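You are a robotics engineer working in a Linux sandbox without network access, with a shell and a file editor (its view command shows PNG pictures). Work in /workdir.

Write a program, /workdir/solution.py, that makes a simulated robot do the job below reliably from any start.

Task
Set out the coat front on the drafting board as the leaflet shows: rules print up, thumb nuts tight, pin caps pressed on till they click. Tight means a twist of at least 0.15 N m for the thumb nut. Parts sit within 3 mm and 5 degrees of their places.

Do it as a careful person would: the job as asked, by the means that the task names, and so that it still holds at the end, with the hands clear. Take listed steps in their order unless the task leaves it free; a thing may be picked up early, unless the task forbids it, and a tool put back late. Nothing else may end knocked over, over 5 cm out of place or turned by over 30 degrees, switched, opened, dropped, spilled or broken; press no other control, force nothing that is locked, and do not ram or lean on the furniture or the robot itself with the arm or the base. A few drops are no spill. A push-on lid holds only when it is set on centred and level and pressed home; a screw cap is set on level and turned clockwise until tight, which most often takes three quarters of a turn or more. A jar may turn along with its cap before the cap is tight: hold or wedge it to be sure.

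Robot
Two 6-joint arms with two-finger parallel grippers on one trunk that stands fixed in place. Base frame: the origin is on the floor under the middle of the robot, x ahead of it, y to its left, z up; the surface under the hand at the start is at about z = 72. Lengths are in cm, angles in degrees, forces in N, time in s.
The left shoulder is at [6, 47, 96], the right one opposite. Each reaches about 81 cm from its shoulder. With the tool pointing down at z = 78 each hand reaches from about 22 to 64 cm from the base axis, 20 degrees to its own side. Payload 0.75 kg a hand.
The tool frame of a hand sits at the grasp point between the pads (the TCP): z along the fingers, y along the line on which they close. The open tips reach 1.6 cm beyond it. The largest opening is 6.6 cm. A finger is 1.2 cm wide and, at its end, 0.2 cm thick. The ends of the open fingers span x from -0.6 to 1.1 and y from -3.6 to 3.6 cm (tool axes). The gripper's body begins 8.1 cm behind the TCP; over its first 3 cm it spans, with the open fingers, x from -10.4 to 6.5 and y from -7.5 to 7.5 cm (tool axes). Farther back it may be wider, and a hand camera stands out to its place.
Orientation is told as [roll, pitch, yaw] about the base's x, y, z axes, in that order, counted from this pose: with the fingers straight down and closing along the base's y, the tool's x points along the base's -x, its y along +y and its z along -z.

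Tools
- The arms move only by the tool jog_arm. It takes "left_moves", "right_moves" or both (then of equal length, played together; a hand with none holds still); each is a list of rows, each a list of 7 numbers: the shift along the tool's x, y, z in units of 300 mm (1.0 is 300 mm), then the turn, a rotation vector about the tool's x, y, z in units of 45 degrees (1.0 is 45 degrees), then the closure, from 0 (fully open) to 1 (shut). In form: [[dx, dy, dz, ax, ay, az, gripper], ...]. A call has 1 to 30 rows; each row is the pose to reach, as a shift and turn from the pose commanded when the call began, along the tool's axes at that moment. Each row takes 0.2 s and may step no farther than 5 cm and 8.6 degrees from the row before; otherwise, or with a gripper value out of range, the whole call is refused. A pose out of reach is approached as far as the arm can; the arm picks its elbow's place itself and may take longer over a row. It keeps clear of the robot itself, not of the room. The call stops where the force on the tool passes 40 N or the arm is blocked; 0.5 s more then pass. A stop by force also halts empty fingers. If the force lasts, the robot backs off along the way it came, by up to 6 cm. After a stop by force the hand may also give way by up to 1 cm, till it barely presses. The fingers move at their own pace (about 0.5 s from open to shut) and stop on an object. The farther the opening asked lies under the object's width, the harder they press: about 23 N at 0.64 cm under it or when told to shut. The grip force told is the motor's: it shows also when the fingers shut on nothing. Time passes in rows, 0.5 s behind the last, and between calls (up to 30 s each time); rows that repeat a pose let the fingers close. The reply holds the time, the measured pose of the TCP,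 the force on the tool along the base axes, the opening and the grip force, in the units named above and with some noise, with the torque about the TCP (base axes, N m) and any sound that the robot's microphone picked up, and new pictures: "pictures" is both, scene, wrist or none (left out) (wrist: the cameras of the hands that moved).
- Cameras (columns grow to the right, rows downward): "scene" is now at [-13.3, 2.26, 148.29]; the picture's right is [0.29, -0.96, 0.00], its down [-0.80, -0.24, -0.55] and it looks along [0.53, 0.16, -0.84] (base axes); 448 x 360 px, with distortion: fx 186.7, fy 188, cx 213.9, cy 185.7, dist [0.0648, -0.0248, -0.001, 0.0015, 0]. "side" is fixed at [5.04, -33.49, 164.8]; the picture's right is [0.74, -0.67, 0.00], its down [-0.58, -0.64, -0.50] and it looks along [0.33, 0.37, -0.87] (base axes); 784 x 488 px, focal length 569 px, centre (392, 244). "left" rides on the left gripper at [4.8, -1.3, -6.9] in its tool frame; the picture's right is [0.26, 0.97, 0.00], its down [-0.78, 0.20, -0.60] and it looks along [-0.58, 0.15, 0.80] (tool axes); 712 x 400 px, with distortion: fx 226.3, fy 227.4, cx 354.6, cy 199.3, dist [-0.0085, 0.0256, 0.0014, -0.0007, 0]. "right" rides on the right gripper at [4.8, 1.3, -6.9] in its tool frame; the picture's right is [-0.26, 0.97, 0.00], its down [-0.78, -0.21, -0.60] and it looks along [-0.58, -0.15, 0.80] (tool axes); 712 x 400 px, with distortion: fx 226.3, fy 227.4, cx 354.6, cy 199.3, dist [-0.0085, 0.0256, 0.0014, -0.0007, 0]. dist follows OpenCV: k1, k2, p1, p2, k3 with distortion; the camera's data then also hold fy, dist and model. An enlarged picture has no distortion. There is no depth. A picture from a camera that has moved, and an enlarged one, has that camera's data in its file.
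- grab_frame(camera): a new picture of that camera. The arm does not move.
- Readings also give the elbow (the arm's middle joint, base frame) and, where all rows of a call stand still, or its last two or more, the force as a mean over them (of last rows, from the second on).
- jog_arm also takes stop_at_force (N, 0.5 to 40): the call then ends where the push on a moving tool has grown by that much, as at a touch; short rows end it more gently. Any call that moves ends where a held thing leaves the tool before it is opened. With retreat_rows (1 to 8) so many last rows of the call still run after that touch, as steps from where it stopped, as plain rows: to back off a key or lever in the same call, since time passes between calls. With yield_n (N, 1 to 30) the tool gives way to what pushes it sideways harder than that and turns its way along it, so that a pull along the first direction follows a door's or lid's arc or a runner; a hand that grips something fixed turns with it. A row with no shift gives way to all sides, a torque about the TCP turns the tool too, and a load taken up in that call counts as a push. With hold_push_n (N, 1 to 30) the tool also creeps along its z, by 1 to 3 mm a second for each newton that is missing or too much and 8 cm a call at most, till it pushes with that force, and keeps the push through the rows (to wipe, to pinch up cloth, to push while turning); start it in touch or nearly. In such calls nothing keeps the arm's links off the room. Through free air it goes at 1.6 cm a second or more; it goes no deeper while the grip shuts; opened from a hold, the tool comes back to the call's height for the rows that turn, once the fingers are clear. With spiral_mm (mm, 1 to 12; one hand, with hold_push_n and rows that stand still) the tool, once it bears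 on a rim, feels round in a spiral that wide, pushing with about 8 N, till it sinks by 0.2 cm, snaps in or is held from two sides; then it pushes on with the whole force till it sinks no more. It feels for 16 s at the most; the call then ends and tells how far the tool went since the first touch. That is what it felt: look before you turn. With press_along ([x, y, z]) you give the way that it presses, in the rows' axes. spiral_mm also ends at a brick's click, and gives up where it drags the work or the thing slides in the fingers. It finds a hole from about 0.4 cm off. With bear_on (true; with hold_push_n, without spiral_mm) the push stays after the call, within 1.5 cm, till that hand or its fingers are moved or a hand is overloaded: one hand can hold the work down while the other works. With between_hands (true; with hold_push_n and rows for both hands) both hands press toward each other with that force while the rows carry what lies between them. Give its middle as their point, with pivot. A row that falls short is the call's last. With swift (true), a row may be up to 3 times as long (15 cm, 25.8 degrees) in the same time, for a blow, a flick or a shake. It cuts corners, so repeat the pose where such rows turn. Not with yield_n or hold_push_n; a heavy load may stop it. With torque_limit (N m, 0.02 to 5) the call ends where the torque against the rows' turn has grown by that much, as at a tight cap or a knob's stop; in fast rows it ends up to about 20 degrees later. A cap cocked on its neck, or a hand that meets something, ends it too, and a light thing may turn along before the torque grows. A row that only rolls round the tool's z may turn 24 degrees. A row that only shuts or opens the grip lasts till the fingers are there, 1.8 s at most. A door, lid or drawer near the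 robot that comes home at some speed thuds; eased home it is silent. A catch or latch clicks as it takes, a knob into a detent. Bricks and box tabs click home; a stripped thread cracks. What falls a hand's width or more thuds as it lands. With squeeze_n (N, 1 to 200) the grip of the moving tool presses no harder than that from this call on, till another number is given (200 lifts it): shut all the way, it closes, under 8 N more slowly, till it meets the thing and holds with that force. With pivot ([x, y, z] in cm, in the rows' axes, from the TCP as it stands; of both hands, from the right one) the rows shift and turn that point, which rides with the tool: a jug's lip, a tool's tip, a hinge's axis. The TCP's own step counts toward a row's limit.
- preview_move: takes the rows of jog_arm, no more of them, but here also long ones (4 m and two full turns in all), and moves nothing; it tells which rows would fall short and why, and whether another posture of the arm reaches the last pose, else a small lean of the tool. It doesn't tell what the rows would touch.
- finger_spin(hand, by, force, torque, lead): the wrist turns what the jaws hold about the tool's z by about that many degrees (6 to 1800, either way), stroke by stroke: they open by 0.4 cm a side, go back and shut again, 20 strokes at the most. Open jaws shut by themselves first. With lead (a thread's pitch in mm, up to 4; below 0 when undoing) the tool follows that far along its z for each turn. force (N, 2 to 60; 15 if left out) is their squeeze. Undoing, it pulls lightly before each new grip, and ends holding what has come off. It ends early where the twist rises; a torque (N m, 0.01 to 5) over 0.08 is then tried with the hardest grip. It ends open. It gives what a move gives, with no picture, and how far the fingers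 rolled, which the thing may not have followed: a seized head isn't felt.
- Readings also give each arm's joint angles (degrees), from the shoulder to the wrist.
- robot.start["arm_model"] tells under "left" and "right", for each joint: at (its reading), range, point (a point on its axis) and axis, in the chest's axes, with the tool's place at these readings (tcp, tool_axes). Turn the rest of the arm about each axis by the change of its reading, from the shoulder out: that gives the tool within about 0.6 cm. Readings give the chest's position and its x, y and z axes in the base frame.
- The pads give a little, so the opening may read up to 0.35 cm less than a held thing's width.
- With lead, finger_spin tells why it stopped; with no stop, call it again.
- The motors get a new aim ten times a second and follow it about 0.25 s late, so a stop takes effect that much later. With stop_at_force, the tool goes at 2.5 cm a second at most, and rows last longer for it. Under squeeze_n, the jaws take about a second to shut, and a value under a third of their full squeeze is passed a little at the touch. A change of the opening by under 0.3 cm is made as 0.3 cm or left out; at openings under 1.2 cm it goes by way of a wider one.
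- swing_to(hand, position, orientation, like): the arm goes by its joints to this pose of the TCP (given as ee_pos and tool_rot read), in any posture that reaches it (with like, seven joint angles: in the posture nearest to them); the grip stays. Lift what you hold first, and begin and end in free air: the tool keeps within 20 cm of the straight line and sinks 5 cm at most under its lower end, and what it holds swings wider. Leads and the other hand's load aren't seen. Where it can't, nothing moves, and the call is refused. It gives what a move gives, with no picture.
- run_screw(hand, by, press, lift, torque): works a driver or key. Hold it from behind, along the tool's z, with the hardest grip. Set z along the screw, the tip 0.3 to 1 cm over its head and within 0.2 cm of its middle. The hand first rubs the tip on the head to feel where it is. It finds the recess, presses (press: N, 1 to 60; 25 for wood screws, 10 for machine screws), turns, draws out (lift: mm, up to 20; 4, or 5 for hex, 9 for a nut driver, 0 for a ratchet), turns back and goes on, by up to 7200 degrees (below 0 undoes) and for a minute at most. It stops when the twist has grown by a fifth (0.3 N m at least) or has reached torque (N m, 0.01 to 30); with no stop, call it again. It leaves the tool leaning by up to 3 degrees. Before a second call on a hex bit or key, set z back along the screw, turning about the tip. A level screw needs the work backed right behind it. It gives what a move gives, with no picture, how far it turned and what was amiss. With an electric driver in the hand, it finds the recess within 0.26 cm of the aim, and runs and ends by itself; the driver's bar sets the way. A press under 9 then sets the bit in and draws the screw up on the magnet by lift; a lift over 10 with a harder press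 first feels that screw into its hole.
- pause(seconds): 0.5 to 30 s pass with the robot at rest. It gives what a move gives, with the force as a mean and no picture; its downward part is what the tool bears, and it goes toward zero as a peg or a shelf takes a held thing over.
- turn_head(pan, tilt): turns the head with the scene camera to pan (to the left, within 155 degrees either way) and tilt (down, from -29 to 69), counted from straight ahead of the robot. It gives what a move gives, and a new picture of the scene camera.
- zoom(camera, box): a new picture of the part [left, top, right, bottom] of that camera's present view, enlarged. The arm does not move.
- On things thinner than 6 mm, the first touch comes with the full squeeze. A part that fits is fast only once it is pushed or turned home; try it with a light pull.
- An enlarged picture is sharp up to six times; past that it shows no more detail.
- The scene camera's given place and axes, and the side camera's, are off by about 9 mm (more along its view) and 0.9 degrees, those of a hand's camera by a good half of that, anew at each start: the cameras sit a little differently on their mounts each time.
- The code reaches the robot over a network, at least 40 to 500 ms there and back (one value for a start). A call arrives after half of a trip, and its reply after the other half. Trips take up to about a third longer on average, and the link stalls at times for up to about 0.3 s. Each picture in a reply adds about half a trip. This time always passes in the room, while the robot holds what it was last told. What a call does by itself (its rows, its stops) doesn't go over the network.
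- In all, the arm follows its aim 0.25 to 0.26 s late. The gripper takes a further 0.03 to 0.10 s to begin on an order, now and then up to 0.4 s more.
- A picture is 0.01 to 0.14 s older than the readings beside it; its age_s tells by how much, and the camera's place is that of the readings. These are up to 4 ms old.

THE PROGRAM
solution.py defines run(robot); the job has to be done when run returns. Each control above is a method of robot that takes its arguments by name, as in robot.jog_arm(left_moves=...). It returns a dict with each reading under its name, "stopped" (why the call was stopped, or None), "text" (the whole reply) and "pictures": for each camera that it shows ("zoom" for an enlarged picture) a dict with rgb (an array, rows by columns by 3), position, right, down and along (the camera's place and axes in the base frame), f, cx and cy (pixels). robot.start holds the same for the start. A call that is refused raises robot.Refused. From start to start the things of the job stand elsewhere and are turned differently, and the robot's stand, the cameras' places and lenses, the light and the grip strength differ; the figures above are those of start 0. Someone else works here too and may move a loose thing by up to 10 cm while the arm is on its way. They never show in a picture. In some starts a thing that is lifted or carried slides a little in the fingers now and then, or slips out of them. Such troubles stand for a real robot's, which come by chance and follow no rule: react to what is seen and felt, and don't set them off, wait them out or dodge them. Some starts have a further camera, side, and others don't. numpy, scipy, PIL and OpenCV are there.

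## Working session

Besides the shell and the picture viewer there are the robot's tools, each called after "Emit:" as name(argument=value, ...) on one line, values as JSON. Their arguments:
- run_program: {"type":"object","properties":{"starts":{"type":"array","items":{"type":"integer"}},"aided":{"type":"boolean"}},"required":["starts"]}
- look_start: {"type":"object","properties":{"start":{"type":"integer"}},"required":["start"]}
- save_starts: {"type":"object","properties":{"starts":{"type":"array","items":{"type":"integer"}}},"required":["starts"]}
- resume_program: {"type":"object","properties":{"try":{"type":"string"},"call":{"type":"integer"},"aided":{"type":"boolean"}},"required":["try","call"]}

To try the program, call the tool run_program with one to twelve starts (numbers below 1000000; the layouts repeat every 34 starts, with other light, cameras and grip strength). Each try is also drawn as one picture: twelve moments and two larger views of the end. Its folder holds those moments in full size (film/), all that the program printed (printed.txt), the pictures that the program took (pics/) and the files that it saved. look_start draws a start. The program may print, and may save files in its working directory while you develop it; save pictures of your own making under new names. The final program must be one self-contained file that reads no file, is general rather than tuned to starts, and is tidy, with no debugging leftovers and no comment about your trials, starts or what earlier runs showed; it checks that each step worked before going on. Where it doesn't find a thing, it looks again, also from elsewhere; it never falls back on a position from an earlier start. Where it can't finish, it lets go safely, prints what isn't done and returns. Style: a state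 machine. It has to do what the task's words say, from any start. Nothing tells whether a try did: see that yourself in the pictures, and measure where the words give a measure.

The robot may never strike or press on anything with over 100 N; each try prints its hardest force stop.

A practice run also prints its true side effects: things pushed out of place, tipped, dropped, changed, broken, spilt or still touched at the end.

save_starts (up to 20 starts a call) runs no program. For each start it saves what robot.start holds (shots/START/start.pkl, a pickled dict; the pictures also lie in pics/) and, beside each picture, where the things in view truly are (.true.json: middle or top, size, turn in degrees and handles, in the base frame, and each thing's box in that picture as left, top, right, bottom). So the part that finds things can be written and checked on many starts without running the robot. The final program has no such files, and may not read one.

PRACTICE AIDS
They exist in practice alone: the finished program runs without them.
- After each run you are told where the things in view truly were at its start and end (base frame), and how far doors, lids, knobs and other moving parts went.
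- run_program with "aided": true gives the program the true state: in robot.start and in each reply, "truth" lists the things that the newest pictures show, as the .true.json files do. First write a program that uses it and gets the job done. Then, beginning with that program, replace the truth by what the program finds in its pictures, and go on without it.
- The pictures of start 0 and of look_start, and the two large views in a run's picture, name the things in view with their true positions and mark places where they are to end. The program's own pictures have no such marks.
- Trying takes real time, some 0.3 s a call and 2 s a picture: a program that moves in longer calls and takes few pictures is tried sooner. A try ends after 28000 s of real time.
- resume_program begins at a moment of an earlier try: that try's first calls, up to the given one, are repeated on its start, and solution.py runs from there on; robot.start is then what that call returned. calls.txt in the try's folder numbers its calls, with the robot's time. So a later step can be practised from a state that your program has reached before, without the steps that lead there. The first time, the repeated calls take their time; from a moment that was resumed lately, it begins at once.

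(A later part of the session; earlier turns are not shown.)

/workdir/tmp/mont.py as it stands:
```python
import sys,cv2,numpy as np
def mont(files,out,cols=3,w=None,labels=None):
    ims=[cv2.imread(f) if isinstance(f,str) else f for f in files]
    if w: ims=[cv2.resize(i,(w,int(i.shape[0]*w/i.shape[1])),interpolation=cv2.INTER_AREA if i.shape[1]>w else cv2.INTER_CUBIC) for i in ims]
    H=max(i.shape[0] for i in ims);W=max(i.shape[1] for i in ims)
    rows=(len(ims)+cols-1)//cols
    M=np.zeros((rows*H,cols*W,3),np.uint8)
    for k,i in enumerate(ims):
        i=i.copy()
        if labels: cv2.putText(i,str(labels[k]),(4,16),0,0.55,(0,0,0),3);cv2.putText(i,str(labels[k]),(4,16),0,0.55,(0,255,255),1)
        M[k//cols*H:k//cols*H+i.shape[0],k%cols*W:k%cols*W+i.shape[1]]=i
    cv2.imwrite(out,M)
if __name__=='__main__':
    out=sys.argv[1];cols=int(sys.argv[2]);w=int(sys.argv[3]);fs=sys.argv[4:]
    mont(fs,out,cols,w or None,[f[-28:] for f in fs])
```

```bash
cd /workdir && cat src/30_board.py && cat src/debug.py && cat lg && cat tmp/sub.py
```

```text
# ----------------------------------------------------------------------------
# The drafting board. Its frame: middle of the top face, x toward TOP, y toward the labels
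# ----------------------------------------------------------------------------

TABLE_Z, BOARD_Z = 72.0, 74.0
BOARD_SIZE = (34.0, 24.0)
TOP, CHEST, WAIST, POCKET, SIDE, FRONT = 13.5, 2.1, -7.1, -12.5, 6.5, -6.5
PINS = {(TOP, SIDE): 2.3, (TOP, -0.4): 2.3, (TOP, FRONT): 1.8, (CHEST, SIDE): 2.3, (CHEST, FRONT): 1.8,
        (WAIST, SIDE): 1.8, (WAIST, FRONT): 2.3, (POCKET, SIDE): 1.8, (POCKET, FRONT): 1.8}
STUDS = [pin for pin in PINS if pin[0] in (TOP, POCKET) and pin[1] in (SIDE, FRONT)]
BUTTONHOLES = [(-2.5, -9.8), (-8.8, -9.8)]
PRINTED = ([[(x, -8.5), (x, 9.0)] for x in (TOP, CHEST, WAIST, POCKET)]
           + [[(-16.0, y), (15.5, y)] for y in (SIDE, FRONT)] + [[(WAIST, FRONT), (TOP, -0.4)]])
LABEL = ((WAIST, 10.4), 4.4, 1.8)


class Board:
    """The board's printed lines, its outline and the rules laid on it, as an edge model."""
    LINE, RIM, PATCH, RULE = range(4)

    def __init__(self, things):
        self.T, self.things = None, things
        groups = ([(polyline(line, 0.4), self.LINE) for line in PRINTED]
                  + [(polyline(rectangle((0, 0), *BOARD_SIZE), 0.6, True), self.RIM)]
                  + [(polyline(rectangle(*LABEL), 0.4, True), self.PATCH)]
                  + [(polyline(circle(hole, 0.45, 10), 1, True), self.PATCH) for hole in BUTTONHOLES])
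        samples = np.vstack([group for group, _ in groups])
        kinds = np.concatenate([np.full(len(group), kind) for group, kind in groups])
        free = np.linalg.norm(samples[:, None, :2] - np.array(list(PINS)), axis=2).min(1) > 0.9
        self.samples, self.kinds = samples[free], kinds[free]

    def corners(self):
        return apply(self.T, np.c_[rectangle((0, 0), *BOARD_SIZE), np.zeros(4)])

    def under(self, point, margin=0.0):
        return (np.abs(apply(inv(self.T), point)[:2]) < np.array(BOARD_SIZE) / 2 + margin).all()

    def image(self, view):
        return view.log

    def edges(self, view, T):
        hidden, groups = np.zeros(view.rgb.shape[:2], np.uint8), []

        def add(rows, kinds):
            u = view.project(apply(T, rows[:, :3])).astype(int)
            keep = cv2.dilate(hidden, np.ones((9, 9)))[u[:, 1], u[:, 0]] == 0
            groups.append((rows[keep], kinds[keep]))

        for k in np.argsort([-thing.T[2, 3] for thing in self.things]):
            thing = self.things[k]
            local = inv(self.T) @ thing.T
            if thing.place and thing.place.done and isinstance(thing.shape, Plate):
                points, along, outward, kinds = thing.shape.edges(view, T @ local)
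                rows = np.c_[apply(local, points), along @ local[:3, :3].T, outward @ local[:3, :3].T]
                rows = rows[kinds == Plate.OUTLINE][::2]
                add(rows, np.full(len(rows), self.RULE + k))
            if self.under(thing.middle, thing.shape.radius + 3):
                thing.shape.paint(hidden, view, T @ local)
        seen = view.shows(apply(T, self.samples[:, :3]), 0.3)
        add(self.samples[seen], self.kinds[seen])
        rows, kinds = (np.concatenate(column) for column in zip(*groups))
        return rows[:, :3], rows[:, 3:6], rows[:, 6:], kinds

    def score(self, profiles, at, kinds, scale):
        rows, red = np.arange(len(profiles))[:, None], profiles[..., 0]
        smooth, total = cv2.blur(red, (3, 1)), np.cumsum(red, 1)
        wide = np.clip(np.round(0.16 * scale + 3), 3, 10).astype(int)[:, None]
        core = np.maximum(wide // 2 - 1, 1)
        middle = (total[rows, at + core] - total[rows, at - core - 1]) / (2 * core + 1)
        left, right = smooth[rows, at - wide], smooth[rows, at + wide]
        line = (left + right) / 2 - middle - 0.3 * np.abs(left - right)
        level = np.exp(smooth)
        step = (level[:, at - 2] - level[:, at + 2]) / np.maximum(level[:, at - 6], level[:, at + 6])
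        score = np.choose(kinds[:, None], [line, step, -step], mode='clip')
        strength = np.clip((score - 0.05) / 0.2, 0, 1)
        for kind in np.unique(kinds[kinds >= self.RULE]):
            own, shape = kinds == kind, self.things[kind - self.RULE].shape
            score[own], strength[own] = shape.score(profiles[own], at, np.full(own.sum(), shape.OUTLINE), scale[own])
        return score, strength

    def follow(self, view):
        """Fits the board in a view; where it has been pushed, it is moved with all that lies on it."""
        fit = fit_edges(view, self, self.T, stiffness(0.5, 1.0), (6, 3, 2))
        if fit.seen > 100 and fit.share < 0.65:
            for guess in [self.T] + self.guesses(view, self.T[:3, 3], 31)[:2]:
                other = fit_edges(view, self, guess, stiffness(1, 1), (16, 8, 4, 2))
                if other.agreeing > max(100, 1.3 * fit.agreeing) and other.share > 0.65:
                    fit = other
            log('!! board doubted', fit.seen, fit.agreeing, tw(twist_between(self.T, fit.T)))  #D
        T = flat(*fit.T[:2, 3], BOARD_Z, heading(fit.T[:2, 0]))
        change, doubt = T @ inv(self.T), 0.2 + 0.02 * np.linalg.norm(view.camera[:3, 3] - T[:3, 3])
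        if fit.agreeing > 100 and fit.share > 0.65 and np.abs(apply(change, self.corners()) - self.corners()).max() > doubt:
            log('!! BOARD MOVED', fit.seen, fit.agreeing, tw(twist_between(self.T, fit.T)))  #D
            for thing in self.things:
                if self.under(thing.middle):
                    thing.T = change @ thing.T
            self.T = T
        return fit

    def guesses(self, view, centre, half):
        """Poses of the board in the square around centre, by matching its drawing; best first."""
        scale = 3
        plan, points = view.plan(cv2.GaussianBlur(view.log[..., 0], (0, 0), 0.7), centre, half, scale)
        plan = np.clip(cv2.GaussianBlur(plan - cv2.medianBlur(plan, 5), (0, 0), 1), -0.1, 0.02)
        ink = self.samples[self.kinds == self.LINE, :2]
        found, size = [], 19 * scale
        for yaw in np.arange(0, 360, 3) * DEG:
            drawing = np.zeros((2 * size + 1, 2 * size + 1), np.float32)
            spots = np.round(ink @ rot(2, yaw)[:2, :2].T * scale).astype(int) + size
            drawing[spots[:, 0], spots[:, 1]] = -1
            match = cv2.matchTemplate(plan, cv2.GaussianBlur(drawing, (0, 0), 1), cv2.TM_CCOEFF_NORMED)
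            row, column = np.unravel_index(match.argmax(), match.shape)
            found.append((match.max(), flat(*points[row + size, column + size], yaw)))
        return [T for _, T in sorted(found, key=lambda entry: -entry[0])]

import pickle, time, os, traceback
np.set_printoptions(precision=2, suppress=True, linewidth=200)
_OUT = open('out.txt', 'a') if not os.environ.get('OFFLINE') else None
_MOVES = []
_N = [0]
def log(*a):
    print(*a, file=_OUT, flush=True)
def lean(T): return round(np.arccos(np.clip(-T[2, 2], -1, 1)) / DEG)
def tw(d): return np.r_[d[:3] * 10, d[3:] / DEG]
def trace_move(arm, before, goal, terms, moved, free):
    _MOVES.append((arm.name, before, goal, arm.q, arm.command, terms, moved, free, arm.reply['time'], arm.force, arm.slack.x.copy()))
def dump(name, obj):
    pickle.dump(obj, open(name, 'wb'))
def keep(view, tag, *fits, **extra):
    view.marks = [f.marks for f in fits + (getattr(view, 'board_fit', None),) if hasattr(f, 'marks')]
    _N[0] += 1
    os.makedirs('v', exist_ok=True)
    d = {k: v for k, v in view.__dict__.items() if k in ('focal', 'centre', 'dist', 'told', 'camera', 'tool', 'opening', 'q', 'mount', 'marks')}
    d['png'] = cv2.imencode('.png', view.rgb[..., ::-1])[1]
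    d.update(extra); d['inputs'] = [f.inputs for f in fits if hasattr(f, 'inputs')]
    dump('v/%04d_%s.pkl' % (_N[0], tag), d)
    return _N[0]
def load(f):
    d = pickle.load(open(f, 'rb'))
    v = View.__new__(View)
    v.__dict__.update(d)
    v.rgb = np.ascontiguousarray(cv2.imdecode(d['png'], 1)[..., ::-1])
    v.log = np.log(v.rgb.astype(np.float32) + 12)
    return v
def drawn(v, z=1):
    im = cv2.resize(v.rgb[..., ::-1], None, fx=z, fy=z, interpolation=cv2.INTER_CUBIC)
    for u, ok in getattr(v, 'marks', []):
        for a, g in zip(u, ok):
            a = np.clip((a + .5) * z - .5, -50, 5000)
            cv2.circle(im, (int(round(a[0] * 16)), int(round(a[1] * 16))), 14, (255, 255, 0) if g else (0, 0, 255), -1, cv2.LINE_AA, 4)
    return im
class Counted:
    def __init__(self, robot):
        self._robot, self.start, self.Refused, self.n, self.last = robot, robot.start, robot.Refused, 0, robot.start
    def __getattr__(self, name):
        def call(**a):
            self.n += 1
            try: r = getattr(self._robot, name)(**a)
            except self.Refused as e:
                log('REFUSED', name, e); raise
            if 'left_joint angles' in r: self.last = {k: r.get(k) for k in ('time', 'left_joint angles', 'right_joint angles')}
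            t = r['text']
            _TEXT.write('#%d %s %s\n%s\n' % (self.n, name, {k: (len(v), np.round(v[-1], 4).tolist()) if k.endswith('_moves') else v for k, v in a.items()}, t)); _TEXT.flush()
            return r
        return call
_TEXT = open('text.txt', 'a') if not os.environ.get('OFFLINE') else None
def _key(r): return np.r_[r['time'], r['left_joint angles'], r['right_joint angles']]
def checkpoint(robot, state, tag=''):
    names = {id(v): k for k, v in globals().items() if isinstance(v, (type, Shape))}
    class P(pickle.Pickler):
        def persistent_id(self, o): return 'robot' if o is robot else ('drop' if isinstance(o, View) else names.get(id(o)))
    os.makedirs('ck', exist_ok=True)
    with open('ck/%05d.pkl' % robot.n, 'wb') as f: P(f).dump(state)
    with open('ck/index.txt', 'a') as f: print(robot.n, *_key(robot.last), file=f)
    log('== checkpoint call', robot.n, 't', robot.last['time'], tag)
def restore(robot):
    import glob
    if robot.start['time'] < 1: return None
    best = (9e9,)
    for f in glob.glob('/workdir/runs/*/ck/index.txt'):
        for row in np.loadtxt(f, ndmin=2):
            best = min(best, (np.abs(row[1:] - _key(robot.start)).sum(), f, int(row[0])))
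    log('restore', best)
    robot.n = best[2]
    return unpickle(best[1].replace('index.txt', '%05d.pkl' % best[2]), robot)
def unpickle(path, robot=None):
    class U(pickle.Unpickler):
        def persistent_load(self, k): return robot if k == 'robot' else None if k == 'drop' else globals()[k]
    return U(open(path, 'rb')).load()
STOP = [None]
def trace_state(job):
    r = job.robot
    if job.state.name in ('CHOOSE', 'TIGHTEN', 'RUN_DOWN', 'PRESS', 'PLAN', 'SEARCH', 'INSERT'): checkpoint(r, job, job.state.name + ' %d ' % sum(p.done for p in job.places) + (job.place.shape.name if job.place else ''))
    else: log('==', job.state.name, 'call', r.n, 't', r.last['time'])
    if STOP[0] and STOP[0](job): job.state = State.FINISH; STOP[0] = None
def debug_run(robot):
    robot = Counted(robot)
    job = restore(robot) or Job(robot)
    try: job.run()
    except Exception:
        log(traceback.format_exc()); print(traceback.format_exc()[-600:])
    dump('moves.pkl', _MOVES)
#!/bin/bash
# lg RUN PATTERN [tail]
grep -E "$2" runs/$1/out.txt | cut -c1-175 | tail -n ${3:-60}
def sub(f,a,b):
    t=open(f).read(); assert t.count(a)==1,(f,a,t.count(a)); open(f,'w').write(t.replace(a,b))
def cut(f,a,b,new):
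    t=open(f).read(); i=t.index(a); j=t.index(b,i+1) if b else len(t); open(f,'w').write(t[:i]+new+t[j:])
```

```bash
cd /workdir && grep -n "INSERT lapel" runs/032_start1/out.txt | cut -c1-140; n=$(grep -n "INSERT lapel" runs/032_start1/out.txt | head -1 | cut -d: -f1); sed -n "$((n-24)),$((n+14))p" runs/032_start1/out.txt | cut -c1-170
```

```text
654:  INSERT lapel rule 0 True off 0.13 height 1.19 of 0.85 [1.19 1.04]
666:  INSERT lapel rule 1 True off 0.20 height 1.07 of 0.85 [1.05 1.07]
685:  INSERT lapel rule 2 True off 0.14 height 1.17 of 0.85 [0.93 1.17]
695:  INSERT lapel rule 3 True off 0.11 height 1.19 of 0.85 [1.19 1.1 ]
709:  INSERT lapel rule 4 True off 0.13 height 1.21 of 0.85 [1.21 1.12]
718:  INSERT lapel rule 5 True off 0.26 height 1.23 of 0.85 [1.23 1.08]
719:!! SETBACK in INSERT lapel rule -> CARRY
763:  INSERT lapel rule 0 True off 0.16 height 0.98 of 0.85 [0.98 0.97]
774:  INSERT lapel rule 1 True off 0.08 height 1.21 of 0.85 [1.21 1.12]
791:  INSERT lapel rule 2 True off 0.12 height 0.35 of 0.85 [0.03 0.35]
203 lapel rule refit 0.98 0.93 [ 0.95  0.59 -1.25  0.01 -0.78 -0.11]
  down [ 0.31  0.45  0.3   0.03 -0.13  0.13] [ 2.4 -1.   3.1]
  shut [-0.07  0.76 -0.3   0.13 -0.04  0.12] [-2.5 -0.8  4.7] 1.87 33.1
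== CARRY call 577 t 1137.4
204 lapel rule refit 0.93 0.83 [ 0.85 -2.71  1.14  0.21  0.01 -0.28]
   board 170 145 [ 0.32  0.09  0.49  0.11  0.32 -0.05]
== checkpoint call 578 t 1143.2 INSERT 6 lapel rule
205 lapel rule refit 0.90 0.84 [ 0.84 -2.4  -0.72  0.3   0.15  0.05]
   board 169 141 [ 0.17 -0.04 -0.1   0.13  0.28 -0.02]
    z 1.50 [-0.57 -0.27 -1.2 ] off 0.76 [ 13.9 -11.8  -4.2] 
    z 1.50 [-0.57 -0.07 -1.1 ] off 0.70 [ 13.4 -11.1  -3.8] 
    z 1.50 [-0.86  0.24 -0.3 ] off 1.01 [ 13.9 -12.3  -4.4] 
    z 1.50 [ 2.01 -1.56  2.78] off 2.81 [ 9.6 -8.5 -3.6] 
    z 1.50 [ 0.69 -0.2   2.68] off 0.90 [-5.8  3.8  1.7] 
    z 1.50 [-1.13  1.6   0.12] off 2.06 [-12.2  10.2   1.3] 
    z 1.50 [ 1.46 -1.11 -0.17] off 2.30 [0.6 0.8 1.8] 
    z 1.50 [-1.26 -0.12 -1.53] off 1.62 [ 13.4 -11.8  -4.8] 
    z 1.50 [-0.01  0.82  0.47] off 0.94 [-1.1  0.6 -5. ] 
    z 1.20 [0.5  0.35 1.8 ] off 1.11 [ 1.2 -0.7  2.6] 
    z 0.90 [ 1.49 -0.34  2.54] off 1.78 [-7.4  4.   3.8] 
    z 0.90 [ 1.42 -0.42  2.41] off 1.57 [ 2.9 -2.6  4.6] 
    z 0.60 [ 1.34 -0.51  5.59] off 1.73 [ 8.3 -5.3  8.8] 
206 lapel rule refit 0.87 0.84 [ 0.31  0.09 -0.17  0.41  0.33  0.5 ]
   board 168 137 [-0.1   0.26  0.12  0.1   0.16  0.01]
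  INSERT lapel rule 0 True off 0.13 height 1.19 of 0.85 [1.19 1.04]
207 lapel rule refit 0.84 0.83 [-0.47  0.75  0.06 -0.5  -0.07 -0.05]
   board 171 147 [ 0.41 -0.36  0.1   0.03  0.17 -0.01]
    z 1.50 [-0.37  0.7   0.04] off 0.82 [-11.1  10.4   2.1] 
    z 1.50 [ 0.18 -1.06  0.55] off 1.09 [-8.6  7.7  1.8] 
    z 1.50 [ 0.09 -0.94  0.48] off 0.96 [ 8.4 -7.8 -3.8] 
    z 1.50 [ 0.12 -0.76  0.68] off 0.79 [ 8.6 -7.7 -4.3] 
    z 1.20 [ 0.64 -0.07 -0.63] off 0.91 [ 0.8 -1.5  3.5] 
    z 0.90 [0.95 0.02 2.02] off 1.08 [-11.4   8.8   4.1] 
    z 0.60 [ 2.07 -0.52  5.32] off 2.25 [-10.4   9.2   7.9] 
208 lapel rule refit 0.84 0.84 [ 0.11 -0.06 -0.7   0.26  0.14  0.03]
   board 166 142 [ 0.01  0.02  0.22  0.07  0.15 -0.02]
  INSERT lapel rule 1 True off 0.20 height 1.07 of 0.85 [1.05 1.07]
209 lapel rule refit 0.89 0.82 [-0.03  0.85 -0.41 -0.41 -0.05  0.05]
   board 170 149 [0.29 0.05 0.13 0.   0.2  0.  ]
```

```bash
cd /workdir && cat tmp/v2.py; ls runs/032_start1/v | sed -n 200,215p; python3 tmp/v2.py 2 712 'runs/032_start1/v/0205*' 'runs/032_start1/v/0206*' 'runs/032_start1/v/0208*' 'runs/032_start1/v/0210*'
```

```text
import sys,glob,os
os.environ['OFFLINE']='1'
sys.path[:0]=['dev','tmp']
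from lib import *
from mont import mont
fs=[f for p in sys.argv[3:] for f in sorted(glob.glob(p))]
mont([drawn(load(f)) for f in fs],'tmp/m1.png',int(sys.argv[1]),int(sys.argv[2]) or None,[f[5:8]+f[14:].replace('/v/',' ')[:-4] for f in fs])
0200_refit.pkl
0201_refit.pkl
0202_locate.pkl
0203_refit.pkl
0204_refit.pkl
0205_refit.pkl
0206_refit.pkl
0207_refit.pkl
0208_refit.pkl
0209_refit.pkl
0210_refit.pkl
0211_refit.pkl
0212_refit.pkl
0213_refit.pkl
0214_refit.pkl
0215_refit.pkl
```

View /workdir/tmp/m1.png

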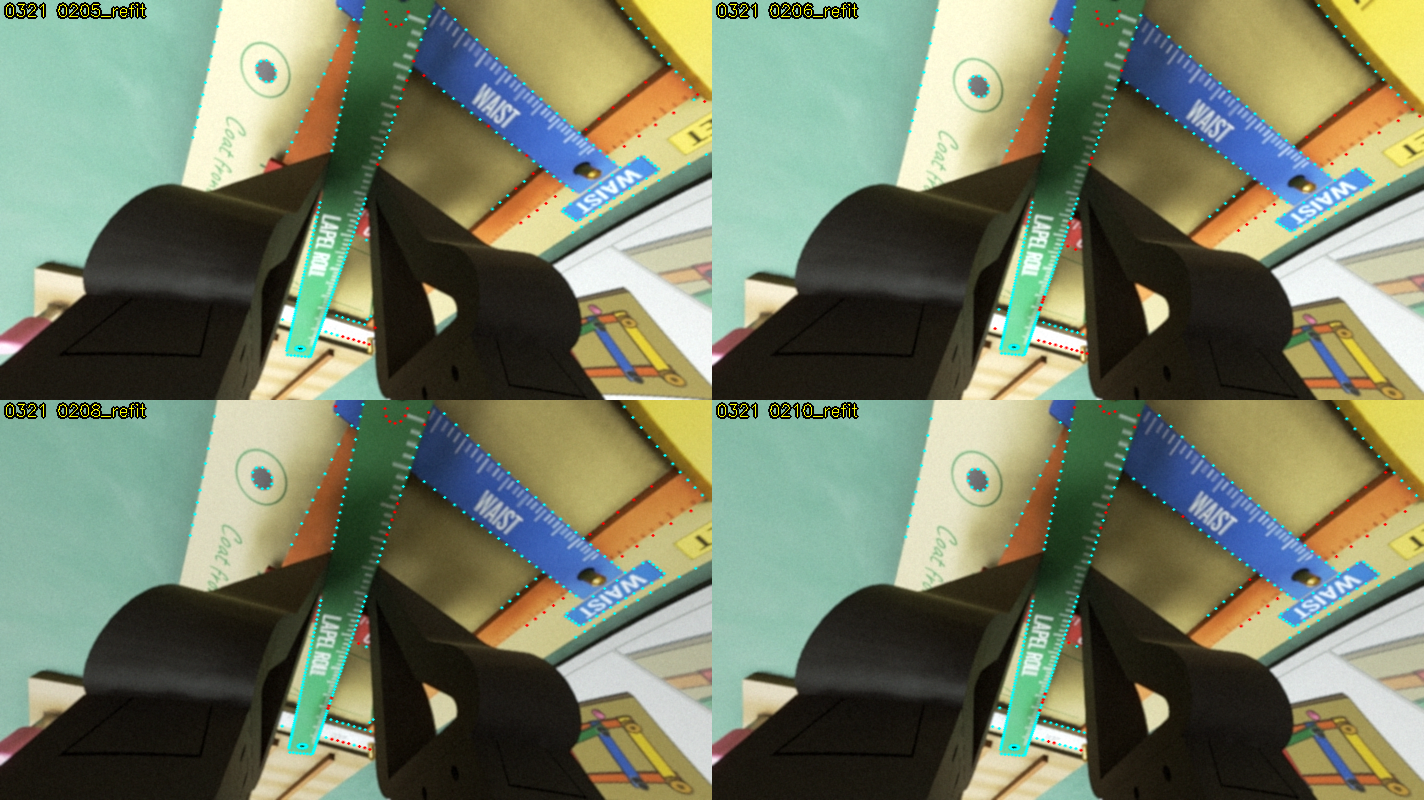

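```bash
cd /workdir && python3 tmp/v2.py 2 712 'runs/032_start1/v/0203*' 'runs/032_start1/v/0204*' 'runs/032_start1/v/0218*' 'runs/032_start1/v/0219*'; sed -n 720,760p runs/032_start1/out.txt | grep -v "    z\|board" | cut -c1-150
```

```text
== CARRY call 655 t 1240.8
217 lapel rule refit 0.90 0.86 [ 1.29  0.2   0.51 -0.07  0.34  0.03]
== SET_DOWN call 656 t 1246.4
!! SETBACK in SET_DOWN lapel rule -> LOCATE
== LOCATE call 671 t 1265.3
218 lapel rule locate 0.78 1.00 [47.09 38.98 72.43] [ 3.58 -7.22 -9.4   0.01 -0.16  0.45]
== checkpoint call 673 t 1271.1 PLAN 6 lapel rule
plan left final [ 3.2  -3.45  1.  ] tilts [15, 15] hold [-0.77  0.    1.56] sweep 0 [1.84 0.7  1.14 0.  ]
== PICK call 673 t 1271.1
219 lapel rule refit 0.94 0.79 [-4.22  5.03  8.05 -0.    0.16  0.14]
!! SETBACK in PICK lapel rule -> PLAN
== checkpoint call 674 t 1275.9 PLAN 6 lapel rule
plan left final [ 3.2  -3.45  1.  ] tilts [10, 10] hold [-0.9   0.    1.57] sweep 0 [1.98 0.93 1.05 0.  ]
== PICK call 674 t 1275.9
220 lapel rule refit 0.98 0.81 [-0.02  0.41  0.15 -0.    0.16 -0.07]
  down [-0.13 -0.12  0.11 -0.08  0.02 -0.18] [ 0.1  0.1 -5.3]
  shut [ 0.23 -0.46  0.75  0.12 -0.09 -0.52] [-1.   1.3 -0.1] 1.87 32.9
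== CARRY call 687 t 1293.1
221 lapel rule refit 0.95 0.70 [ 0.72 -1.67  1.56 -0.24 -0.06  0.15]
== checkpoint call 689 t 1301.7 INSERT 6 lapel rule
222 lapel rule refit 0.93 0.71 [-0.01  0.1   0.31 -0.06  0.01  0.01]
```

View /workdir/tmp/m1.png

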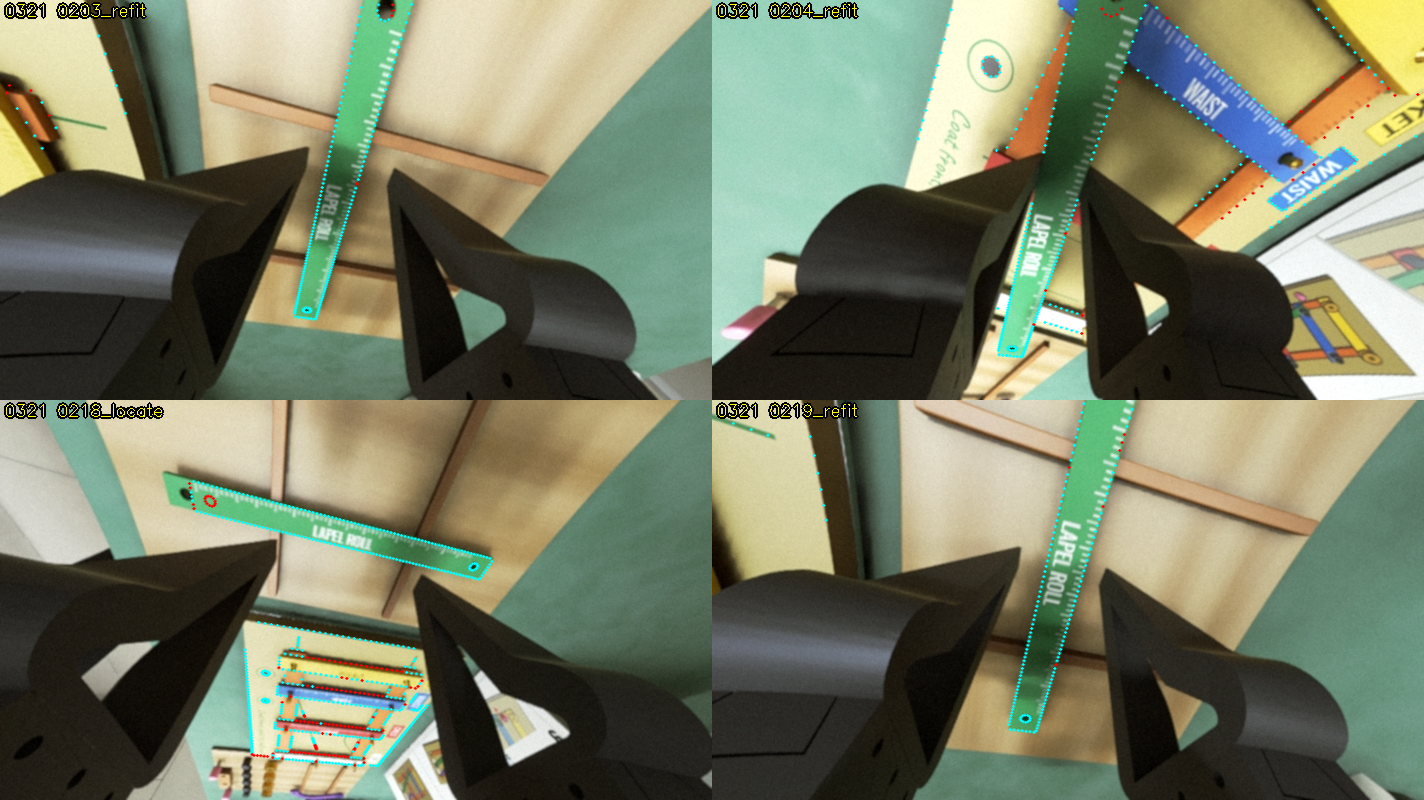

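```bash
cd /workdir && for spec in "27 lapel" "2 long" "2 chest" "33 chest" "33 armhole"; do set -- $spec; echo "--- $spec"; grep -B2 "INSERT $2" runs/032_start$1/out.txt | grep -v "board\|^--" | paste - - | sed 's/  */ /g' | cut -c1-165 | head -7; done
```

```text
--- 27 lapel
132 lapel rule refit 0.91 0.84 [-0.32 -0.01 -0.79 0.58 0.13 -0.26]	 INSERT lapel rule 0 True off 0.32 height 0.89 of 0.85 [0.75 0.89]
134 lapel rule refit 0.91 0.83 [ 0.04 0.9 -0.22 0.4 0.06 -0.11]	 INSERT lapel rule 1 True off 0.10 height 1.17 of 0.85 [1.17 1.09]
136 lapel rule refit 0.92 0.83 [-0.59 0.39 -0.46 0.56 0.15 0.01]	 INSERT lapel rule 2 True off 0.12 height 1.19 of 0.85 [1.19 1.08]
138 lapel rule refit 0.90 0.84 [ 0. -0.94 -0.96 0.41 0.1 0.1 ]	 INSERT lapel rule 3 True off 0.10 height 1.07 of 0.85 [1.07 1. ]
140 lapel rule refit 0.84 0.83 [-0.41 0.15 -0.76 0.16 0.1 -0.05]	 INSERT lapel rule 4 True off 0.07 height 1.05 of 0.85 [1.05 1.03]
142 lapel rule refit 0.91 0.84 [-0.09 0.5 -0.12 0.39 0.08 -0.1 ]	 INSERT lapel rule 5 True off 0.10 height 1.17 of 0.85 [1.17 1.09]
!! SETBACK in INSERT lapel rule -> CARRY	149 lapel rule refit 0.86 0.57 [-0. 0.13 -0.1 -0.22 0.01 0.1 ]
--- 2 long
72 long rule refit 0.84 0.65 [-0.02 0.04 0.21 0.18 -0. 0.05]	 INSERT long rule 0 True off 0.16 height 0.30 of 1.35 [0.18 0.21 0.25 0.3 ]
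79 long rule refit 0.97 0.65 [-0.88 0.31 -0.8 0.65 3.48 0.16]	 INSERT long rule 0 True off 0.05 height 3.22 of 1.35 [3.22 2.9 2.36 1.69]
81 long rule refit 0.95 0.60 [-0.2 0.04 -0.79 0.55 3.47 0.05]	 INSERT long rule 1 True off 0.05 height 3.18 of 1.35 [3.18 2.86 2.33 1.66]
83 long rule refit 0.94 0.48 [-0.32 0.14 -0.77 0.28 3.58 0.12]	 INSERT long rule 2 True off 0.12 height 3.20 of 1.35 [3.2 2.9 2.38 1.73]
85 long rule refit 0.95 0.48 [ 1.75 -0.37 -2.27 0.02 3.17 -0.32]	 INSERT long rule 3 True off 0.27 height 2.99 of 1.35 [2.99 2.73 2.28 1.73]
87 long rule refit 0.94 0.49 [-0.1 0.14 -0.81 0.6 3.85 0.05]	 INSERT long rule 4 True off 0.17 height 3.27 of 1.35 [3.27 2.94 2.38 1.68]
89 long rule refit 0.84 0.48 [-2.37 0.09 0.47 0.42 2.93 -0.1 ]	 INSERT long rule 5 True off 0.19 height 3.11 of 1.35 [3.11 2.86 2.43 1.9 ]
--- 2 chest
107 chest rule refit 0.89 0.52 [ 0.38 2.84 -1.05 0.72 0.5 0.54]	 INSERT chest rule 0 True off 0.41 height 0.32 of 0.85 [0.13 0.32]
109 chest rule refit 0.83 0.51 [0.67 1.73 0.82 2.2 0.32 0.32]	 INSERT chest rule 1 True off 0.33 height 0.69 of 0.85 [0.11 0.69]
111 chest rule refit 0.94 0.51 [ 2.05 -0.64 -6.32 -4.82 -0.01 -1.57]	 INSERT chest rule 2 True off 0.48 height 2.14 of 0.85 [2.14 1.13]
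113 chest rule refit 0.91 0.56 [-1.59 5.01 6.96 4.86 0.24 0.97]	 INSERT chest rule 3 True off 0.43 height 1.11 of 0.85 [0.05 1.11]
115 chest rule refit 0.93 0.53 [-1.68 2.77 7.24 5.06 -0.49 1.12]	 INSERT chest rule 4 True off 0.16 height 1.14 of 0.85 [0.03 1.14]
117 chest rule refit 0.41 0.64 [ 2.65 -0.06 7.65 4.01 -0.95 -1.83]	 INSERT chest rule 5 True off 3.70 height 1.03 of 0.85 [0.14 1.03]
!! SETBACK in INSERT chest rule -> CARRY	126 chest rule refit 0.94 0.78 [-0.29 -0. 0.06 0.42 -0.26 0.07]
--- 33 chest
69 chest rule refit 0.85 0.90 [-1.37 -0.8 6.14 0.4 -4.9 -0.44]	 INSERT chest rule 0 True off 0.12 height 1.62 of 0.85 [1.62 0.37]
71 chest rule refit 0.77 0.87 [ 2.77 -0.06 -2.07 0.04 -0.96 -0.09]	 INSERT chest rule 1 True off 0.38 height 0.06 of 0.85 [ 0.06 -0.19]
73 chest rule refit 0.86 0.89 [ 0.15 -0.32 5.45 0.18 -3.82 -0.19]	 INSERT chest rule 2 True off 0.22 height 1.56 of 0.85 [1.56 0.56]
75 chest rule refit 0.82 0.89 [ 0.68 -0.4 3.64 0.19 -3.27 -0.03]	 INSERT chest rule 3 True off 0.21 height 0.93 of 0.85 [0.93 0.07]
77 chest rule refit 0.85 0.86 [ 3.49 -0.62 2.67 -0.26 -3.11 -0.3 ]	 INSERT chest rule 4 True off 0.42 height 0.80 of 0.85 [0.8 0.08]
79 chest rule refit 0.84 0.66 [ 1.49 -0.72 -3.83 -0.07 2.79 -0.86]	 INSERT chest rule 5 True off 0.38 height 1.43 of 0.85 [0.84 1.43]
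!! SETBACK in INSERT chest rule -> CARRY	90 chest rule refit 0.81 0.79 [ 1.59 0.29 -0.46 0.11 0.11 0.15]
--- 33 armhole
128 armhole template refit 0.49 0.70 [ 1.18 -0.87 0.41 -6.73 -1.61 0.42]	 INSERT armhole template 0 True off 0.23 height 1.37 of 0.85 [0. 1.37]
130 armhole template refit 0.87 0.73 [-0.28 0.26 0.14 0.14 0.05 0.21]	 INSERT armhole template 1 True off 1.95 height 5.54 of 0.85 [5.54 5.03]
132 armhole template refit 0.87 0.72 [ 0.27 -0.26 0.07 0.11 -0. 0.03]	 INSERT armhole template 2 True off 1.46 height 5.60 of 0.85 [5.6 5.18]
134 armhole template refit 0.91 0.72 [ 0.75 -0.16 0.66 0.07 -0.11 0.08]	 INSERT armhole template 3 True off 0.32 height 5.53 of 0.85 [5.43 5.53]
136 armhole template refit 0.89 0.71 [-0. 0.2 -0.12 0.16 0.11 0.11]	 INSERT armhole template 4 True off 0.33 height 5.60 of 0.85 [5.47 5.6 ]
138 armhole template refit 0.89 0.72 [ 0.46 0.16 0.1 0.02 -0.01 0.08]	 INSERT armhole template 5 True off 0.22 height 3.50 of 0.85 [3.41 3.5 ]
!! SETBACK in INSERT armhole template -> CARRY	144 armhole template refit 0.85 0.39 [ 0.24 -0.4 0.69 0.05 0.06 -0.11]
```

```bash
cd /workdir && python3 tmp/v2.py 3 560 'runs/032_start27/v/0134*' 'runs/032_start2/v/0080*' 'runs/032_start2/v/0081*' 'runs/032_start2/v/0107*' 'runs/032_start33/v/0071*' 'runs/032_start33/v/0073*' 'runs/032_start33/v/0127*' 'runs/032_start33/v/0128*' 'runs/032_start33/v/0132*'; n=$(grep -n "INSERT armhole" runs/032_start33/out.txt | head -1 | cut -d: -f1); sed -n "$((n+1)),$((n+17))p" runs/032_start33/out.txt | cut -c1-130
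```

```text
129 armhole template refit 0.89 0.72 [-0.12 -0.09 -0.16  0.37 -0.08  0.94]
   board 130 117 [ 0.06  0.3   0.23  0.13  0.09 -0.01]
    z 1.50 [-0.88  0.13 32.63] off 1.00 [-13.7   8.    1.1] 
    z 1.50 [ 1.64 -0.16 34.76] off 1.81 [-11.9   6.5   2. ] 
    z 1.50 [ 2.98 -2.17 40.87] off 3.78 [-4.9  4.2  2.5] 
    z 1.50 [-1.02  0.39 31.14] off 1.20 [ 0.3  0.  -1.1] 
    z 1.50 [-1.25  0.37 34.75] off 1.42 [-11.    7.9   1.6] 
    z 1.50 [ 3.8  -0.68 38.01] off 3.99 [ 0.1 -0.6  2.8] 
    z 1.50 [ 1.36 -1.94 35.38] off 2.58 [-2.7  2.5  2. ] 
    z 1.50 [ 3.09 -2.56 37.72] off 4.05 [ 4.5 -2.9  1.9] 
    z 1.50 [ 0.52 -1.27 36.12] off 1.41 [-11.2   8.5   1.2] 
    z 1.50 [ 2.48 -2.09 40.01] off 3.30 [-8.9  6.9  2.1] 
    z 1.20 [ 6.85 -5.4  52.39] off 8.86 [-6.9  5.6  2.2] 
130 armhole template refit 0.87 0.73 [-0.28  0.26  0.14  0.14  0.05  0.21]
   board 144 122 [-0.18 -0.03 -0.64  0.02  0.11 -0.15]
  INSERT armhole template 1 True off 1.95 height 5.54 of 0.85 [5.54 5.03]
131 armhole template refit 0.88 0.73 [ 0.15  0.11 -0.2   0.14  0.1   0.19]
```

View /workdir/tmp/m1.png

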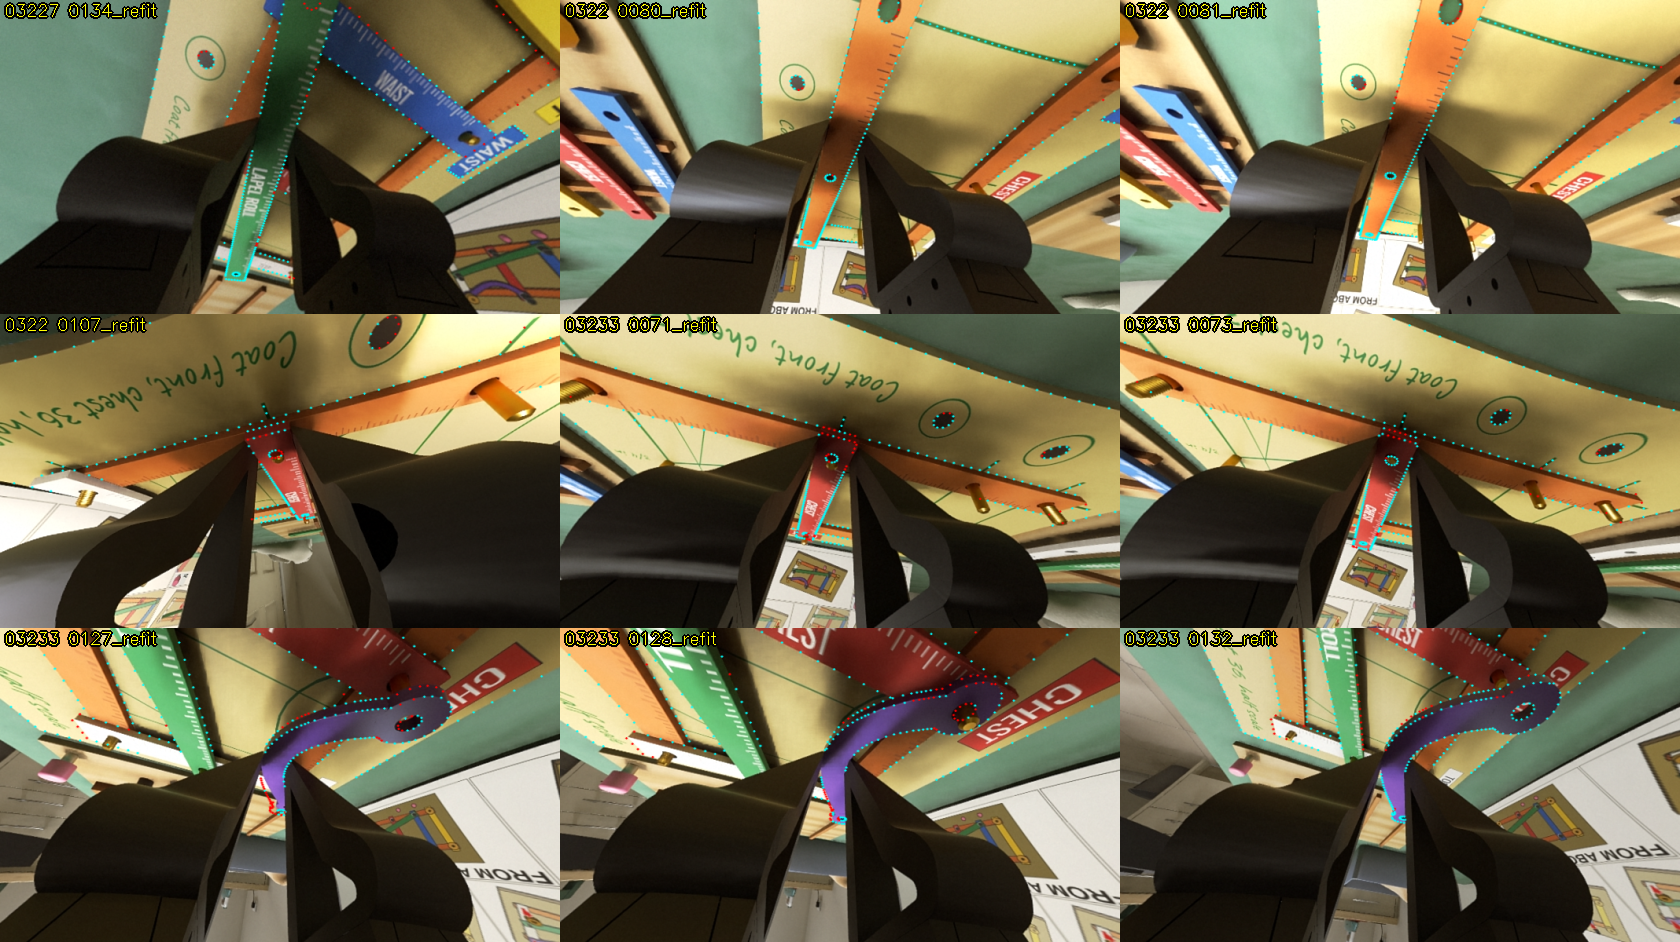

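```bash
cd /workdir && n=$(grep -n "INSERT long" runs/032_start2/out.txt | sed -n 2p | cut -d: -f1); sed -n "$((n-24)),$((n+14))p" runs/032_start2/out.txt | grep -v "  board" | cut -c1-150
```

```text
  scan long rule 0.95 0.61 [42.96 41.46 74.29]
!! SETBACK in LOCATE long rule -> CHOOSE
== checkpoint call 166 t 385.9 CHOOSE 1 long rule
== LOCATE call 166 t 385.9
75 long rule locate 0.99 1.00 [42.94 41.52 74.06] [-0.07  0.59  0.2  -0.   -0.1   0.33]
== checkpoint call 167 t 389.7 PLAN 1 long rule
plan left final [ 0.5 -6.5  0. ] tilts [0, 0] hold [-1.48  0.    1.55] sweep 0 [1.07 0.52 0.55 0.  ]
== PICK call 167 t 389.7
76 long rule refit 0.99 0.76 [ 0.74  0.36 -0.88 -0.01 -0.41 -0.1 ]
  down [-0.14 -0.03 -0.29  0.08 -0.05  0.07] [ 1.  -1.4  3.2]
  shut [-1.54  0.21 -0.63 -0.1   0.26  0.28] [ 3.7 -2.3  4.6] 1.92 23.5
== CARRY call 173 t 399.8
77 long rule refit 0.99 0.67 [ 0.61 -0.49  2.04  0.02 -0.25  0.21]
== checkpoint call 174 t 403.9 INSERT 1 long rule
78 long rule refit 0.99 0.65 [ 0.07 -0.39 -0.19  0.12  0.62 -0.02]
    z 2.50 [-0.01  0.11  0.26] off 0.70 [ 11.8 -10.9  -1.5] 
    z 2.50 [0.26 0.33 0.28] off 0.88 [ 7.9 -6.3 -1. ] 
    z 2.50 [0.38 0.22 0.19] off 0.61 [ 6.8 -6.5  5.8] 
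    z 2.20 [ 0.38 -0.    3.2 ] off 0.38 [ 4.4 -4.8  9.1] 
    z 1.90 [ 0.6  -0.21  6.21] off 0.74 [ 2.7 -0.3 12.4] 
79 long rule refit 0.97 0.65 [-0.88  0.31 -0.8   0.65  3.48  0.16]
  INSERT long rule 0 True off 0.05 height 3.22 of 1.35 [3.22 2.9  2.36 1.69]
80 long rule refit 0.98 0.63 [ 0.31  0.03 -1.09  0.27  2.51 -0.17]
    z 2.50 [0.87 0.57 0.07] off 1.06 [11.  -9.5 -2.3] 
    z 2.50 [-0.7  -1.21  0.95] off 1.66 [-7.8 11.3  2.9] 
    z 2.50 [ 0.4  -1.25  0.67] off 1.52 [-3.6  3.   1.8] 
    z 2.50 [ 0.36 -0.71  0.14] off 0.84 [-6.8  6.8  2.1] 
    z 2.50 [ 0.36 -0.39  0.14] off 0.87 [ 3.6 -6.6 -2. ] 
    z 2.20 [ 0.26 -0.19  3.04] off 0.65 [ 4.8 -6.6  8.5] 
    z 1.90 [ 0.48 -0.32  6.06] off 0.88 [ 2.1 -3.9 12.4] 
81 long rule refit 0.95 0.60 [-0.2   0.04 -0.79  0.55  3.47  0.05]
  INSERT long rule 1 True off 0.05 height 3.18 of 1.35 [3.18 2.86 2.33 1.66]
82 long rule refit 0.90 0.48 [-0.83 -0.18 -0.62 -0.15  2.74 -0.17]
```

```bash
cd /workdir && python3 tmp/v2.py 2 712 'runs/032_start2/v/0075*' 'runs/032_start2/v/0078*' 'runs/032_start2/v/0079*' 'runs/032_start2/v/0089*'; sed -n 1,400p runs/032_start2/out.txt | awk '/SETBACK in INSERT long/{f=1} f' | grep -v "    z\|  board" | head -16 | cut -c1-150
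```

```text
!! SETBACK in INSERT long rule -> CARRY
== CARRY call 230 t 462.4
90 long rule refit 0.91 0.49 [-0.95 -0.44 -1.42 -0.28  1.21  0.31]
== SET_DOWN call 232 t 472.9
!! SETBACK in SET_DOWN long rule -> LOCATE
== LOCATE call 245 t 485.4
91 long rule locate 0.99 1.00 [43.33 41.72 74.06] [ 3.14  1.71  0.86 -0.07 -0.08  0.14]
== checkpoint call 248 t 495.4 PLAN 1 long rule
plan left final [ 0.5 -6.5  0. ] tilts [15, 15] hold [-4.7   0.    1.56] sweep 0 [2.03 0.99 1.03 0.  ]
== PICK call 248 t 495.4
92 long rule refit 0.96 0.90 [ 0.02 -0.66  1.51  0.01  0.44  0.18]
  down [-0.06 -0.04 -0.41 -0.22  0.07 -0.28] [ 1.2 -0.7  3.2]
  shut [-0.16  0.16 -0.3  -0.22  0.07 -0.28] [ 3.3 -1.3  4.9] 1.92 24.1
== CARRY call 254 t 505.1
93 long rule refit 0.98 0.67 [ 0.01 -0.43  0.12  0.13  0.18  0.63]
== checkpoint call 255 t 509.2 INSERT 1 long rule
```

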